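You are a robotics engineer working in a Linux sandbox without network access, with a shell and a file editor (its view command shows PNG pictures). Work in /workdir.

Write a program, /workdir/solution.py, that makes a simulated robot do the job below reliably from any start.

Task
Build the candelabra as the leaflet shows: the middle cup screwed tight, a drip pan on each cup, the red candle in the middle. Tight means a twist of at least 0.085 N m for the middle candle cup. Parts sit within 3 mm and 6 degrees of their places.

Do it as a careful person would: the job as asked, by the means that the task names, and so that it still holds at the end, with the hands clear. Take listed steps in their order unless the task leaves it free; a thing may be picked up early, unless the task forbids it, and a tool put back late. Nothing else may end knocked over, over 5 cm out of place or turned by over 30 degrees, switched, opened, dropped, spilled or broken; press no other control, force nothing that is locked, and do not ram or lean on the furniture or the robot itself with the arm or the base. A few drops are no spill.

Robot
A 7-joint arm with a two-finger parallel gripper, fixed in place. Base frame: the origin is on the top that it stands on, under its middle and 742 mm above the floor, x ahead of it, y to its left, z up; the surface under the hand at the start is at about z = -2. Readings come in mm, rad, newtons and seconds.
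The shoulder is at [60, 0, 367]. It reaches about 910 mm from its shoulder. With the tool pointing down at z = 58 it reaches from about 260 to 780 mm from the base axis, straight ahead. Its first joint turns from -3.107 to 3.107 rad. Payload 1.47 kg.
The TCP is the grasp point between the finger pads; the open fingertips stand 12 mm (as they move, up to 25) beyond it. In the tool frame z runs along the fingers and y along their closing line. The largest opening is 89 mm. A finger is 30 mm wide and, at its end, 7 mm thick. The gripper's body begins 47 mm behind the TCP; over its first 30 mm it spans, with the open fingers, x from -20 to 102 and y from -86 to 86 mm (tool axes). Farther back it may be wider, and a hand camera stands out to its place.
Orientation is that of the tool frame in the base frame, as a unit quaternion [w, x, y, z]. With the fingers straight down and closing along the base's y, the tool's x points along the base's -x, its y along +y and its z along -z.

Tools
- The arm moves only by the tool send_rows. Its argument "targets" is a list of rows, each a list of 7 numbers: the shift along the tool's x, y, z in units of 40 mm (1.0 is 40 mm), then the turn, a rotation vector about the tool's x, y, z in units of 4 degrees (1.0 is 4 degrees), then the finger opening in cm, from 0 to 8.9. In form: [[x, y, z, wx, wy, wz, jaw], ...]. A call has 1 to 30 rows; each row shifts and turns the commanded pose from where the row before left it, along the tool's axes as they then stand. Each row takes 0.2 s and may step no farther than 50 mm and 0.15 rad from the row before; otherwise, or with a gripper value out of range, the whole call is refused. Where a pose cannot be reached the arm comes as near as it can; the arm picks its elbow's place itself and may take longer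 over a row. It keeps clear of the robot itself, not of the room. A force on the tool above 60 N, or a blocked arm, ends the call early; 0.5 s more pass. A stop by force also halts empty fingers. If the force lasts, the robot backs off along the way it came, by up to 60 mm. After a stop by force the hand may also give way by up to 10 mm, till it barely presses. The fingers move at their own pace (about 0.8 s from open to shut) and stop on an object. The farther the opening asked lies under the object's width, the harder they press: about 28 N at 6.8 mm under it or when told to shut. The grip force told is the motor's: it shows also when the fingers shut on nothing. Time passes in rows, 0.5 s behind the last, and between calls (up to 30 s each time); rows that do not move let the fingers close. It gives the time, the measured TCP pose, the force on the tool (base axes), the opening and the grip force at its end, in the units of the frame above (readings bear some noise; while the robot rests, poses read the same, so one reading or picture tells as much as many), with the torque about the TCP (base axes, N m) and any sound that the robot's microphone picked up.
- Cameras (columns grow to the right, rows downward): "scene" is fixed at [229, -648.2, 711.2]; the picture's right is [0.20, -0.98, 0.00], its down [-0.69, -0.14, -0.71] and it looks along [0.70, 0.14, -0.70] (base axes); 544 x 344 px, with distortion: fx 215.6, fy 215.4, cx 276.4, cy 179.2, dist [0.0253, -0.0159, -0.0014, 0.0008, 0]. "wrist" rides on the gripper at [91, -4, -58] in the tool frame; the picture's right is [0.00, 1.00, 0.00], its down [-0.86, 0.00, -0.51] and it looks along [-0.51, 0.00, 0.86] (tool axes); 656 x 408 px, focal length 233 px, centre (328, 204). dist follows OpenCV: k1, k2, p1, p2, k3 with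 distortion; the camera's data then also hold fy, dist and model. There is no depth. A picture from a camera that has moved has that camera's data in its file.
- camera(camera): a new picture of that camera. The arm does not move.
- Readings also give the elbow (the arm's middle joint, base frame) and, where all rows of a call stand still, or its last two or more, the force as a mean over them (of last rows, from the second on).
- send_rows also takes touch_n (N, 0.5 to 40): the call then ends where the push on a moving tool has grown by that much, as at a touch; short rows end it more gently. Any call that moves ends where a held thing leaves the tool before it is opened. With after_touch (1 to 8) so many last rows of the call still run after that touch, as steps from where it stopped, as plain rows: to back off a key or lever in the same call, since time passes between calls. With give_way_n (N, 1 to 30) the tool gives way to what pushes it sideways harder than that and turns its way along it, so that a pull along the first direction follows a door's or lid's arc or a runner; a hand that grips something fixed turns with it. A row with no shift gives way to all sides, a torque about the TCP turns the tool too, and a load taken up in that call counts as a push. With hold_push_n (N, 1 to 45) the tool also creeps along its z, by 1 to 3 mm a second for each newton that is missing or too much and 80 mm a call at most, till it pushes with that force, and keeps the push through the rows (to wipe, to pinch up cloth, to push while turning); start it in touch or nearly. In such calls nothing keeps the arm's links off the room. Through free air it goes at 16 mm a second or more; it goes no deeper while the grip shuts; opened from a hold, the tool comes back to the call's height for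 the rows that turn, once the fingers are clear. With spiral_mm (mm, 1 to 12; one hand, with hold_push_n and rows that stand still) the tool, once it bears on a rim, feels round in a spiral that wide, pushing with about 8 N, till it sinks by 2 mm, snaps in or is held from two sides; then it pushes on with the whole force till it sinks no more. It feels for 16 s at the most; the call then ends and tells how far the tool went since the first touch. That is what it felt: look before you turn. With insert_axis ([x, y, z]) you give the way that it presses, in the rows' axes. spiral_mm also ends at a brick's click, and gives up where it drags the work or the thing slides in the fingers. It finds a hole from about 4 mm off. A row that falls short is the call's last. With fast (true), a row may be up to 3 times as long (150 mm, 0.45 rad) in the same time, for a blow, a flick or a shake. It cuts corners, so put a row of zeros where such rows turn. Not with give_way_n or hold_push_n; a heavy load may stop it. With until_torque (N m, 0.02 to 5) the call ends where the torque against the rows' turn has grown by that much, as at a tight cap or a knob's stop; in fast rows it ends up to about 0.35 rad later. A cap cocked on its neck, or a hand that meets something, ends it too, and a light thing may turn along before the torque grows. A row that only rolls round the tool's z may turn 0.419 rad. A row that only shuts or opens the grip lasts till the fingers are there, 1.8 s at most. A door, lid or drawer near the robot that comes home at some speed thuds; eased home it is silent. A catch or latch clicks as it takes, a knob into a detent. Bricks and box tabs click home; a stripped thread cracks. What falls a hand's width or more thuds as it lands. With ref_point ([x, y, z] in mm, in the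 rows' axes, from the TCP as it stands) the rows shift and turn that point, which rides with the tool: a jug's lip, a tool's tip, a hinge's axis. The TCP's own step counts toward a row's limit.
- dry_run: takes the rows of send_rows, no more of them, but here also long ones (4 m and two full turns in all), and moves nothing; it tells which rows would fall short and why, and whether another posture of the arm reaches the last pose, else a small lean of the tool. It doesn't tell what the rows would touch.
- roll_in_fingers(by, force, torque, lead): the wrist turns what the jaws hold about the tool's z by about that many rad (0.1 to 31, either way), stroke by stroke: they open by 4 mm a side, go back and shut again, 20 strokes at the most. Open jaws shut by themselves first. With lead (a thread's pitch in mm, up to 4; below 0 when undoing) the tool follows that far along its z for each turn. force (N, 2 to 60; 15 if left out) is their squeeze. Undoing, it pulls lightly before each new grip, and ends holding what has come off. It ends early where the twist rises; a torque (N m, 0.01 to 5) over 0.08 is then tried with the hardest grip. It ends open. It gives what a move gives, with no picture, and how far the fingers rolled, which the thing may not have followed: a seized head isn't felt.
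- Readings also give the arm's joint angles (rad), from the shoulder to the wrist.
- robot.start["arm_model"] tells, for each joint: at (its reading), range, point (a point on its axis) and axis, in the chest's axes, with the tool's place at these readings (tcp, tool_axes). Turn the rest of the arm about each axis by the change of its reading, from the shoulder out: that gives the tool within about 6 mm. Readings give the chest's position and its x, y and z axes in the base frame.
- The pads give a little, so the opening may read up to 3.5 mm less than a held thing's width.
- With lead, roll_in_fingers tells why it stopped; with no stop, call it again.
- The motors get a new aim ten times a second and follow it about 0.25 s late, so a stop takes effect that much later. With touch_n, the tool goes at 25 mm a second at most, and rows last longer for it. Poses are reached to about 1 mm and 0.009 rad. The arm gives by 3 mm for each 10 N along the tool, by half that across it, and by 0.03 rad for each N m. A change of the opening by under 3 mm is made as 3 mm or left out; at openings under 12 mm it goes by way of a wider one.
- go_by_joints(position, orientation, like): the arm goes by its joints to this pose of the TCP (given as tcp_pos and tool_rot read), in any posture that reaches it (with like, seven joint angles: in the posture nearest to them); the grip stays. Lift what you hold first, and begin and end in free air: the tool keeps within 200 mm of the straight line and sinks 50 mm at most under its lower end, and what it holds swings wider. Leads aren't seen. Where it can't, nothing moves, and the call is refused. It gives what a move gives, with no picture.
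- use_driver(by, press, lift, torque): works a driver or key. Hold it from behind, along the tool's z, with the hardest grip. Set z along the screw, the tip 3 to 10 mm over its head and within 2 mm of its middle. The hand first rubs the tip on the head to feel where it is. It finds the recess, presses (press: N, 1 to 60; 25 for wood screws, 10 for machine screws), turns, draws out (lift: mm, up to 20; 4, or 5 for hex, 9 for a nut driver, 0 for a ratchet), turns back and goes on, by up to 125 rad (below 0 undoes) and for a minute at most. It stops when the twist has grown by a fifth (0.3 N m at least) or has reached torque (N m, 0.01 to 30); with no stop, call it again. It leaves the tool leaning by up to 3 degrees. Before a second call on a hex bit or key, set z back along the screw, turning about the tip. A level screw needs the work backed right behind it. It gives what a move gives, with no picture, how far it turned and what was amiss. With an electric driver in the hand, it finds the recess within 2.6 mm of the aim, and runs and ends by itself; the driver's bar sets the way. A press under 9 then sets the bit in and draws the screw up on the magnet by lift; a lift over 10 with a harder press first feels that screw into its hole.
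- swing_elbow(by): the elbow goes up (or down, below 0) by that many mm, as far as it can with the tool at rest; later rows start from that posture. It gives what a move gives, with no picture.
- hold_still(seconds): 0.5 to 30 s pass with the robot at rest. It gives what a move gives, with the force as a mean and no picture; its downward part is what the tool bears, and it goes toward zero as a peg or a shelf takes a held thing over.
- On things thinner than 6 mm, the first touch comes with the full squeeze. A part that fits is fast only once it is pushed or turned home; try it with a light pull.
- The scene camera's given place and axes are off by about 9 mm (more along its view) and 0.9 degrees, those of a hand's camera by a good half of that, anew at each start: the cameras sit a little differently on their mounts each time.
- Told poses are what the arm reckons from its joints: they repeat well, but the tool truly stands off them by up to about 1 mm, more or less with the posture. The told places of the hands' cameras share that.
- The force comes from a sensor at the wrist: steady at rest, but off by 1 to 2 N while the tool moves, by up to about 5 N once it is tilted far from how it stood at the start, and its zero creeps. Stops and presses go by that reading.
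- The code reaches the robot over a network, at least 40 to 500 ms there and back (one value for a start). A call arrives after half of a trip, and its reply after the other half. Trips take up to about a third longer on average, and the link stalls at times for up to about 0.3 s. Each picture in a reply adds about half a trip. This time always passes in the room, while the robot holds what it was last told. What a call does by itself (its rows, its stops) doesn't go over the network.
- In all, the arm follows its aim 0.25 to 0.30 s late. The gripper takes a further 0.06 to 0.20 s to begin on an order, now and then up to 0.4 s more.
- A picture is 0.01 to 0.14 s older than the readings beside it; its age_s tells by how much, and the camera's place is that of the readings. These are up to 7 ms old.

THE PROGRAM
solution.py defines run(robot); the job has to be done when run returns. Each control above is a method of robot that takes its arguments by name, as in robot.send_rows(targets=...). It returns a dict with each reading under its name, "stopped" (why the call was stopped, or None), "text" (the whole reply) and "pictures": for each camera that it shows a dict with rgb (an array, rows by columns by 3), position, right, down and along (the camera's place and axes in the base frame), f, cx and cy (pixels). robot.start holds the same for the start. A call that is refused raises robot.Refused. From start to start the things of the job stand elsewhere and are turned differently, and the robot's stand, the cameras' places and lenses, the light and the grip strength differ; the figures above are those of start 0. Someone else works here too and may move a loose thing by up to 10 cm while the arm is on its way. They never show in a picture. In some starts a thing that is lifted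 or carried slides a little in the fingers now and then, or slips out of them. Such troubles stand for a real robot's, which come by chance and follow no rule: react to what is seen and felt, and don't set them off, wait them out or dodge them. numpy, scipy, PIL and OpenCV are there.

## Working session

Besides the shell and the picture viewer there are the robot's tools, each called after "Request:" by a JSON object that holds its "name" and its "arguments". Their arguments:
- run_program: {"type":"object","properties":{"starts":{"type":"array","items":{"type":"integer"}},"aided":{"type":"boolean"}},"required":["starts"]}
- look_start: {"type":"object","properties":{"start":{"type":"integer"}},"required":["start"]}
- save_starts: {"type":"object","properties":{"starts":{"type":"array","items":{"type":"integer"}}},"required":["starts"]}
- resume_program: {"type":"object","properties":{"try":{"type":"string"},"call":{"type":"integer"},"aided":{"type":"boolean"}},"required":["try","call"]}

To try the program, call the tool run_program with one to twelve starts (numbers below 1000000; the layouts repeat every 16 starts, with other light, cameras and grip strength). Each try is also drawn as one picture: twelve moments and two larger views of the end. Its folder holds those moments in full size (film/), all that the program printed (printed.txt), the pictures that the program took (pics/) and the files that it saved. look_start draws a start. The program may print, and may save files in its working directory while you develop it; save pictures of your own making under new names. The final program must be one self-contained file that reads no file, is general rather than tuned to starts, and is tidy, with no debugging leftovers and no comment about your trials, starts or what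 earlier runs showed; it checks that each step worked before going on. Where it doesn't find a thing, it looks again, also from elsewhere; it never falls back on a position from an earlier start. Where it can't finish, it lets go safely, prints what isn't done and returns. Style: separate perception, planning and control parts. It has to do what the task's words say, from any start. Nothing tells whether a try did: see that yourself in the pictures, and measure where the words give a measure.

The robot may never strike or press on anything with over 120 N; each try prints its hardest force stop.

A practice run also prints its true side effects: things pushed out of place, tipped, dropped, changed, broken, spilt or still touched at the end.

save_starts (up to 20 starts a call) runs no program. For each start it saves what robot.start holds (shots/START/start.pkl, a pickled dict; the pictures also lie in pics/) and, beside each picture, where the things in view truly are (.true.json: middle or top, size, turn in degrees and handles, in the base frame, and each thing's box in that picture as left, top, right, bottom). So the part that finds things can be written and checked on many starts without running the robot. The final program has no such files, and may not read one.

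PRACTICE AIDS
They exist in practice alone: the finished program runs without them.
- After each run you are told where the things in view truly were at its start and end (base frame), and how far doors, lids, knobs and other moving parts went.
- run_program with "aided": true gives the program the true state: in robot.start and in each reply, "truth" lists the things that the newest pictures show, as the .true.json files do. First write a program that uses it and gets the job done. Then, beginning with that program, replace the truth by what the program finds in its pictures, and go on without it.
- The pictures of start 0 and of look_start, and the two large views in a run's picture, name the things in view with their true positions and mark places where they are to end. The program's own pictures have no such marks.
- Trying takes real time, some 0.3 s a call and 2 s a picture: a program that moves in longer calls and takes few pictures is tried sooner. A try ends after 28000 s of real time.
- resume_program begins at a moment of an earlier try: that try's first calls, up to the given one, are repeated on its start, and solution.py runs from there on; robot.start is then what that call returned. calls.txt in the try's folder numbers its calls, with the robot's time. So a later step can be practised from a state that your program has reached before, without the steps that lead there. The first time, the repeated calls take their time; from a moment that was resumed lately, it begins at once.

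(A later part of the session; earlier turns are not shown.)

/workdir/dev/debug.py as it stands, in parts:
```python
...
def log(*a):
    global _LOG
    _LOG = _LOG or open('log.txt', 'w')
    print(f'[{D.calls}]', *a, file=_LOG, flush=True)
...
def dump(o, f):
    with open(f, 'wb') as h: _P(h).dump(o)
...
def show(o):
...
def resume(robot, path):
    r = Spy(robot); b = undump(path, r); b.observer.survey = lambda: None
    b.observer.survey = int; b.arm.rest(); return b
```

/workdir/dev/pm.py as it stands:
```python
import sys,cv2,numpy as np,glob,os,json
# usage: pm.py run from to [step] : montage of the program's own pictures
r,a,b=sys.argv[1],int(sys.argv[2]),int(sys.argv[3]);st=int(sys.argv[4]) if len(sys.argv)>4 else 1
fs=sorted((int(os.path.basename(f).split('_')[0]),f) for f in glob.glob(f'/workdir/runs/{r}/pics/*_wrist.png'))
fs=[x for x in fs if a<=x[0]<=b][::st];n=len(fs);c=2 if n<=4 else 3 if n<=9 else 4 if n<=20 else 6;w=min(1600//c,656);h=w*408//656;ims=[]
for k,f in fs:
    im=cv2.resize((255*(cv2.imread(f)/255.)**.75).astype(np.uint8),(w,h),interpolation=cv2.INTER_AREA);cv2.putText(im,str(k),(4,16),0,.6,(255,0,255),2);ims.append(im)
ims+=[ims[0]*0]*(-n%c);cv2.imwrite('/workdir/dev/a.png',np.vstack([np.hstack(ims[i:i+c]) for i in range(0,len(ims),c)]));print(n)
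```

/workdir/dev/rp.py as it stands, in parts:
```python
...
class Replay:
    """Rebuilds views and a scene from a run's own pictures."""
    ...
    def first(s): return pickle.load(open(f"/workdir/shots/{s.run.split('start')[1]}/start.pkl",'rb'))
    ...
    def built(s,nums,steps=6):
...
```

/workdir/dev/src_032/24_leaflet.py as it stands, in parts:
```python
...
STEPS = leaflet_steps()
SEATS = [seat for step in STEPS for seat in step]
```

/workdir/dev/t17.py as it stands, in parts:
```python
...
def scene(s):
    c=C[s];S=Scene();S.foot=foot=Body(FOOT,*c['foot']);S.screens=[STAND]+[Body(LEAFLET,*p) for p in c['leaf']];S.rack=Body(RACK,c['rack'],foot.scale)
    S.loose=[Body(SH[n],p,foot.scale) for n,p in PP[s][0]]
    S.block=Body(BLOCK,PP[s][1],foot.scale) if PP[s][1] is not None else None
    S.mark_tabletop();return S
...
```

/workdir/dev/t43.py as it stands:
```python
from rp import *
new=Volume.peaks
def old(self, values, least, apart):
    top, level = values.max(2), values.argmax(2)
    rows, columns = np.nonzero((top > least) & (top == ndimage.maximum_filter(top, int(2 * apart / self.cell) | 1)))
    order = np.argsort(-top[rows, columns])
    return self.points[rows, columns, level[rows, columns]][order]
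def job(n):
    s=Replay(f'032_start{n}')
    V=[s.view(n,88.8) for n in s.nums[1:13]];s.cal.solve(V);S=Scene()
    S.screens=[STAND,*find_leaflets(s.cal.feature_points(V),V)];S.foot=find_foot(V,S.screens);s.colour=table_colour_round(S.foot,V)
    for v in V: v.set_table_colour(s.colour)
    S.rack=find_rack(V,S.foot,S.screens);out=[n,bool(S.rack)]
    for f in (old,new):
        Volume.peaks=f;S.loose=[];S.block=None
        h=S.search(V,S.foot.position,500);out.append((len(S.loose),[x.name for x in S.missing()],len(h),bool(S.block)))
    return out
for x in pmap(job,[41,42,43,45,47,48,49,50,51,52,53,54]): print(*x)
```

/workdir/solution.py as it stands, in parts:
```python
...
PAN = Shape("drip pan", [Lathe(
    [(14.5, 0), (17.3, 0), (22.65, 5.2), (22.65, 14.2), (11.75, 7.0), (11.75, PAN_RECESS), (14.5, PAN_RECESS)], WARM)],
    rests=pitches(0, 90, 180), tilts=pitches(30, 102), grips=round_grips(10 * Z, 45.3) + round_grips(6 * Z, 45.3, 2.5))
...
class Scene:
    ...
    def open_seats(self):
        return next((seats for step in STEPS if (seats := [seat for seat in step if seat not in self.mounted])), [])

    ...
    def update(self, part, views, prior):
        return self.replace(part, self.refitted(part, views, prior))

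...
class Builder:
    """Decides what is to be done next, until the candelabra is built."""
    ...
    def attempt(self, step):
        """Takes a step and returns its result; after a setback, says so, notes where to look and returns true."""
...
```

```bash
cd /workdir; sed -n 91,200p dev/debug.py; cat dev/p2c.py dev/build.sh; python3 dev/p2c.py 032_start53 1108; cat runs/032_start53/printed.txt
```

```text
    return p
Scene.part_over = _over
def _follow(s, v, *a, _f=Hold.follow):
    p = s.part.pose; r = _f(s, v, *a); log('hold', show(r), f'seen={Agreement(s.body(v.tool), [v], *a).seen:.0f}', 'moved', (s.part.pose - p)[:3, 3], 'deg', np.degrees(rotvec_of(s.part.pose @ inverse(p))), show(s.body(v.tool))); return r
Hold.follow = _follow
trace(Planner, 'pick', args=False)
trace(Handler, 'grasp', 'release', 'put_down', 'insert', 'screw', 'tighten', 'run_down', args=False)
trace(Handler, 'lower', after=lambda s, pose, g, f, *a: f'at {f} N dev={((s.arm.held.position - pose[:3, 3]) * [1, 1, 0] @ pose[:3, :3])[:2]} rel={((s.arm.held.position - s.scene.foot.position) * [1, 1, 0] @ pose[:3, :3])[:2]}', args=False)
trace(Observer, 'review', 'search', 'find_work', 'confirm', args=False)
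trace(Builder, 'fetch', 'deliver', args=False)
def _advance(s, _f=Builder.advance):
    log('=== advance', show(s.scene.open_seats()[:1]), f'real={time.time() - D.t0:.0f} cpu={time.process_time():.0f}'); keep, s.observer.survey_views = s.observer.survey_views, []
    dump(s, f'v/state{D.calls}.pkl'); s.observer.survey_views = keep
    return _f(s)
Builder.advance = _advance
_run = run
def run(robot):
    try: _run(Spy(robot))
    except Exception as e: log(traceback.format_exc()); print('CRASH', repr(e))
def resume(robot, path):
    r = Spy(robot); b = undump(path, r); b.observer.survey = lambda: None
    b.observer.survey = int; b.arm.rest(); return b
import sys,glob,os
r=sys.argv[1];fs=sorted(int(os.path.basename(f).split('_')[0]) for f in glob.glob(f'/workdir/runs/{r}/pics/*_wrist.png'))
cs=[l.split() for l in open(f'/workdir/runs/{r}/calls.txt') if 'camera' in l];fs=fs[len(fs)-len(cs):]
for p in sys.argv[2:]: print(p,cs[fs.index(int(p))])
d=0
for f,c in zip(fs,cs):
    if f-int(c[0])!=d: d=f-int(c[0]);print(f'({f}:{d})',end='')
print()
#!/bin/bash
# usage: build.sh out [extra files]
out=$1; shift
cd /workdir; python3 - "$out" src/*.py "$@" <<'P'
import sys
open(sys.argv[1],'w').write('\n\n'.join(open(f).read() for f in sys.argv[2:]).replace('"""\n\n\nimport','"""\nimport'))
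P
1108 ['1040', '2311.1', 's', 'camera']
(8:1)(12:2)(16:3)(23:4)(27:5)(31:6)(35:7)(39:8)(43:9)(47:10)(51:11)(56:12)(60:13)(64:14)(70:15)(77:17)(83:18)(88:19)(94:20)(102:22)(111:23)(117:24)(129:26)(136:27)(145:28)(152:29)(159:30)(166:31)(175:32)(189:33)(196:34)(212:35)(222:36)(233:37)(248:38)(258:39)(276:40)(285:41)(294:43)(308:44)(320:45)(344:46)(359:47)(385:48)(405:49)(425:50)(443:51)(464:52)(490:53)(521:54)(545:55)(574:56)(607:57)(641:58)(673:59)(712:60)(751:61)(787:62)(835:64)(879:65)(928:66)(987:67)(1046:68)(1112:69)(1166:70)(1227:82)(1250:85)(1271:95)(1314:107)
Trying again: the part did not come to bear on the table.
Trying again: the drip pan on the second arm does not sit in its place.
Trying again: there is no free way for the arm.
Stopped: too many tries have failed. Not done: drip pan on the second arm, green candle on the first arm, green candle on the second arm, green candle on the third arm, green candle on the fourth arm, red candle on the middle cup.
```

```bash
cd /workdir/dev; cat > t44.py <<'E'
from rp import *
R=Replay('032_start53');S=R.built([1098,1101,1104,1108])
class Fake: start=R.first()
b=Builder(Fake());b.scene.__dict__.update(S.__dict__);b.arm.robot=object.__new__(Spy)
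b.arm.calibration.errors=R.cal.errors;b.arm.calibration.told_mounts=R.cal.told_mounts
b.observer.table_colour=R.colour;b.doubts=[R.place];b.scene.work_measured=True;b.arm.jaw=60.;b.arm.reading=None
print(show(b.scene.loose),len(b.scene.mounted))
dump(b,'/workdir/dev/state53.pkl')
E
timeout 300 python3 t44.py; cat > e11.py <<'E'
def run(robot):
    b = resume(robot, '/workdir/dev/state53.pkl')
    try:
        for _ in range(40):
            b.attempt(b.advance)
            if b.scene.open_seats()[0].shape is not PAN and not b.scene.unchecked: print('pan is back'); break
    except Exception as e: log(traceback.format_exc()); print('CRASH', repr(e))
E
cd ..; dev/build.sh dev/final_035.py; dev/build.sh solution.py dev/debug.py dev/e11.py
```

```text
found True [392.42 394.14  -8.7 ]
missing drip pan on the second arm [407.52 479.05  99.48]
[<green candle [ 91.79 260.78  46.61] s=0.959 tilt=0.7 yaw=-67.2 > <green candle [134.76 260.08  47.91] s=0.959 tilt=0.3 yaw=-95.7 > <green candle [ 50.29 261.81  47.4 ] s=0.959 tilt=2.2 yaw=-31.2 > <green candle [177.6  259.48  47.78] s=0.959 tilt=0.3 yaw=-111.3 > <red candle [220.14 258.67  47.41] s=0.959 tilt=0.1 yaw=-74.8 >] 12
```

Request:
{"name": "resume_program", "arguments": {"try": "032_start53", "call": 1039}}

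```text
start 53: the program ran to its end; ended at 2316 s after 1 calls; force stops 0; side effects: candle pan2 was dropped, not set down; picture: runs/037_start53/film.png
truly, at the start (base frame, mm): candelabra foot middle [393.0, 397.0, 56.0], turned 99.0 degrees; wooden column middle [756.0, 245.0, 12.0], turned 81.0 degrees; brass hub middle [268.0, 536.0, 5.0], turned -83.0 degrees; candle arm middle [762.0, 464.0, 21.0], turned 121.0 degrees; candle arm middle [680.0, 202.0, 21.0], turned -17.0 degrees; candle arm middle [545.0, 510.0, 21.0], turned 38.0 degrees; candle arm middle [647.0, 304.0, 29.0], turned -108.0 degrees; flanged wooden collar middle [395.0, 260.0, 6.0], turned 175.0 degrees; drip pan middle [436.0, 489.0, -1.0], turned 108.0 degrees; green candle middle [135.0, 261.0, 48.0], turned 161.0 degrees; drip pan middle [238.0, 333.0, -1.0], turned -166.0 degrees; green candle middle [92.0, 262.0, 48.0], turned -57.0 degrees; drip pan middle [63.0, 432.0, -1.0], turned -57.0 degrees; green candle middle [49.0, 263.0, 48.0], turned -102.0 degrees; drip pan middle [480.0, 224.0, -1.0], turned 131.0 degrees; green candle middle [177.0, 260.0, 48.0], turned -4.0 degrees
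truly, at the end (base frame, mm): 
CRASH FileNotFoundError(2, 'No such file or directory')
```

```bash
cd /workdir; tail -n 5 runs/037_start53/log.txt | cut -c1-200; ls runs/037_start53 runs/037_start53/film; ls runs/032_start53; ls runs | tail -n 20 | tr '\n' ' '; grep -rl "dropped" runs/032_start5*/ --include=*.txt
```

```text
  File "solution.py", line 2737, in dump
    with open(f, 'wb') as h: _P(h).dump(o)
         ~~~~^^^^^^^^^
FileNotFoundError: [Errno 2] No such file or directory: 'v/state1.pkl'

runs/037_start53:
calls.txt
film
film.png
log.txt
printed.txt
solution.py

runs/037_start53/film:
00_0s.png
01_46s.png
02_124s.png
03_220s.png
04_349s.png
05_542s.png
06_833s.png
07_1026s.png
08_1266s.png
09_1562s.png
10_1977s.png
11_2316s.png
calls.txt
film
film.png
pics
printed.txt
solution.py
031_start38 031_start39 031_start40 031_start44 031_start46 032_start41 032_start42 032_start43 032_start45 032_start47 032_start48 032_start49 032_start50 032_start51 032_start52 032_start53 032_start54 033_start54 034_start54 037_start53 
```

View /workdir/runs/037_start53/film.png

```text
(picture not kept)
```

```bash
cd /workdir; cat src/24_leaflet.py; cat > dev/e11.py <<'E'
def run(robot):
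    os.makedirs('v', exist_ok=True)
    b = resume(robot, '/workdir/dev/state53.pkl'); S = b.scene
    gone = [s for s in SEATS if 'fourth' in s.name]
    for l in [SEATS, *STEPS]: l[:] = [s for s in l if s not in gone]
    S.mounted = {s: p for s, p in S.mounted.items() if s not in gone and s.shape is not PAN}
    S.work_lost = True
    try:
        for _ in range(70):
            b.attempt(b.advance)
            if S.open_seats()[0].shape is not PAN and not S.unchecked: print('pans are back'); break
    except Exception as e: log(traceback.format_exc()); print('CRASH', repr(e))
E
dev/build.sh solution.py dev/debug.py dev/e11.py
```

```text
class Seat:
    """A part's place on the part that carries it, and the heights above it at which it can catch."""

    def __init__(self, name, shape, carrier, place, gates):
        self.name, self.shape, self.carrier, self.place, self.gates = name, shape, carrier, place, gates


def leaflet_steps():
    """The seats of the candelabra, step by step; within a step their order is free."""
    def on_stem(shape, height):
        return Seat(shape.name, shape, None, shift(height * Z), [STUD_TOP - height, max(STEM_TOP - height, 0)])

    def in_cups(shape, cups, depth, gates):
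        return [Seat(f"{shape.name} on the {cup.name}", shape, cup, shift(mouths[cup.shape] - depth * Z), gates)
                for cup in cups]

    mouths = {ARM: np.array([ARM_REACH, 0, ARM_CUP_TOP]), CUP: CUP.height * Z}
    hub_height = FOOT_TOP + COLUMN.height
    collar_height = hub_height + HUB_TOP + BAR_OVER_HUB
    hub, cup = on_stem(HUB, hub_height), on_stem(CUP, collar_height + COLLAR.height)
    arms = [Seat(f"{which} arm", ARM, hub, socket @ shift(-SOCKET_DEPTH * Z), [SOCKET_DEPTH])
            for which, socket in zip(("first", "second", "third", "fourth"), SOCKETS)]
    candle_gates = [CUP_DEPTH + 3, CUP_DEPTH]
    return [[on_stem(COLUMN, FOOT_TOP)], [hub], arms, [on_stem(COLLAR, collar_height)], [cup],
            in_cups(PAN, [*arms, cup], PAN_RECESS, [PAN_RECESS]),
            in_cups(GREEN_CANDLE, arms, CUP_DEPTH, candle_gates), in_cups(RED_CANDLE, [cup], CUP_DEPTH, candle_gates)]


STEPS = leaflet_steps()
SEATS = [seat for step in STEPS for seat in step]
```

Request:
{"name": "resume_program", "arguments": {"try": "032_start53", "call": 1039}}

```text
start 53: the program ran to its end; ended at 3190 s after 387 calls; force stops 0; side effects: none; picture: runs/038_start53/film.png
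truly, at the start (base frame, mm): candelabra foot middle [393.0, 397.0, 56.0], turned 99.0 degrees; wooden column middle [756.0, 245.0, 12.0], turned 81.0 degrees; brass hub middle [268.0, 536.0, 5.0], turned -83.0 degrees; candle arm middle [762.0, 464.0, 21.0], turned 121.0 degrees; candle arm middle [680.0, 202.0, 21.0], turned -17.0 degrees; candle arm middle [545.0, 510.0, 21.0], turned 38.0 degrees; candle arm middle [647.0, 304.0, 29.0], turned -108.0 degrees; flanged wooden collar middle [395.0, 260.0, 6.0], turned 175.0 degrees; drip pan middle [436.0, 489.0, -1.0], turned 108.0 degrees; green candle middle [135.0, 261.0, 48.0], turned 161.0 degrees; drip pan middle [238.0, 333.0, -1.0], turned -166.0 degrees; green candle middle [92.0, 262.0, 48.0], turned -57.0 degrees; drip pan middle [63.0, 432.0, -1.0], turned -57.0 degrees; green candle middle [49.0, 263.0, 48.0], turned -102.0 degrees; drip pan middle [480.0, 224.0, -1.0], turned 131.0 degrees; green candle middle [177.0, 260.0, 48.0], turned -4.0 degrees
truly, at the end (base frame, mm): candelabra foot middle [394.0, 396.0, 56.0], turned 83.0 degrees; wooden column middle [394.0, 395.0, 26.0], turned -36.0 degrees; brass hub middle [394.0, 395.0, 60.0], turned -97.0 degrees; candle arm middle [401.0, 451.0, 75.0], turned 83.0 degrees; candle arm middle [338.0, 402.0, 76.0], turned 173.0 degrees; candle arm middle [450.0, 389.0, 74.0], turned -7.0 degrees; candle arm middle [497.0, 185.0, 21.0], turned 113.0 degrees; flanged wooden collar middle [394.0, 395.0, 95.0], turned 86.0 degrees; drip pan middle [454.0, 486.0, -1.0], turned -18.0 degrees; green candle middle [135.0, 261.0, 48.0], turned 161.0 degrees; drip pan middle [394.0, 396.0, 145.0], turned -175.0 degrees; green candle middle [92.0, 262.0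, 48.0], turned -57.0 degrees; drip pan middle [481.0, 385.0, 103.0], turned -9.0 degrees; green candle middle [49.0, 263.0, 48.0], turned -102.0 degrees; drip pan middle [405.0, 481.0, 105.0], turned -95.0 degrees; green candle middle [177.0, 260.0, 48.0], turned -4.0 degrees
pans are back
```

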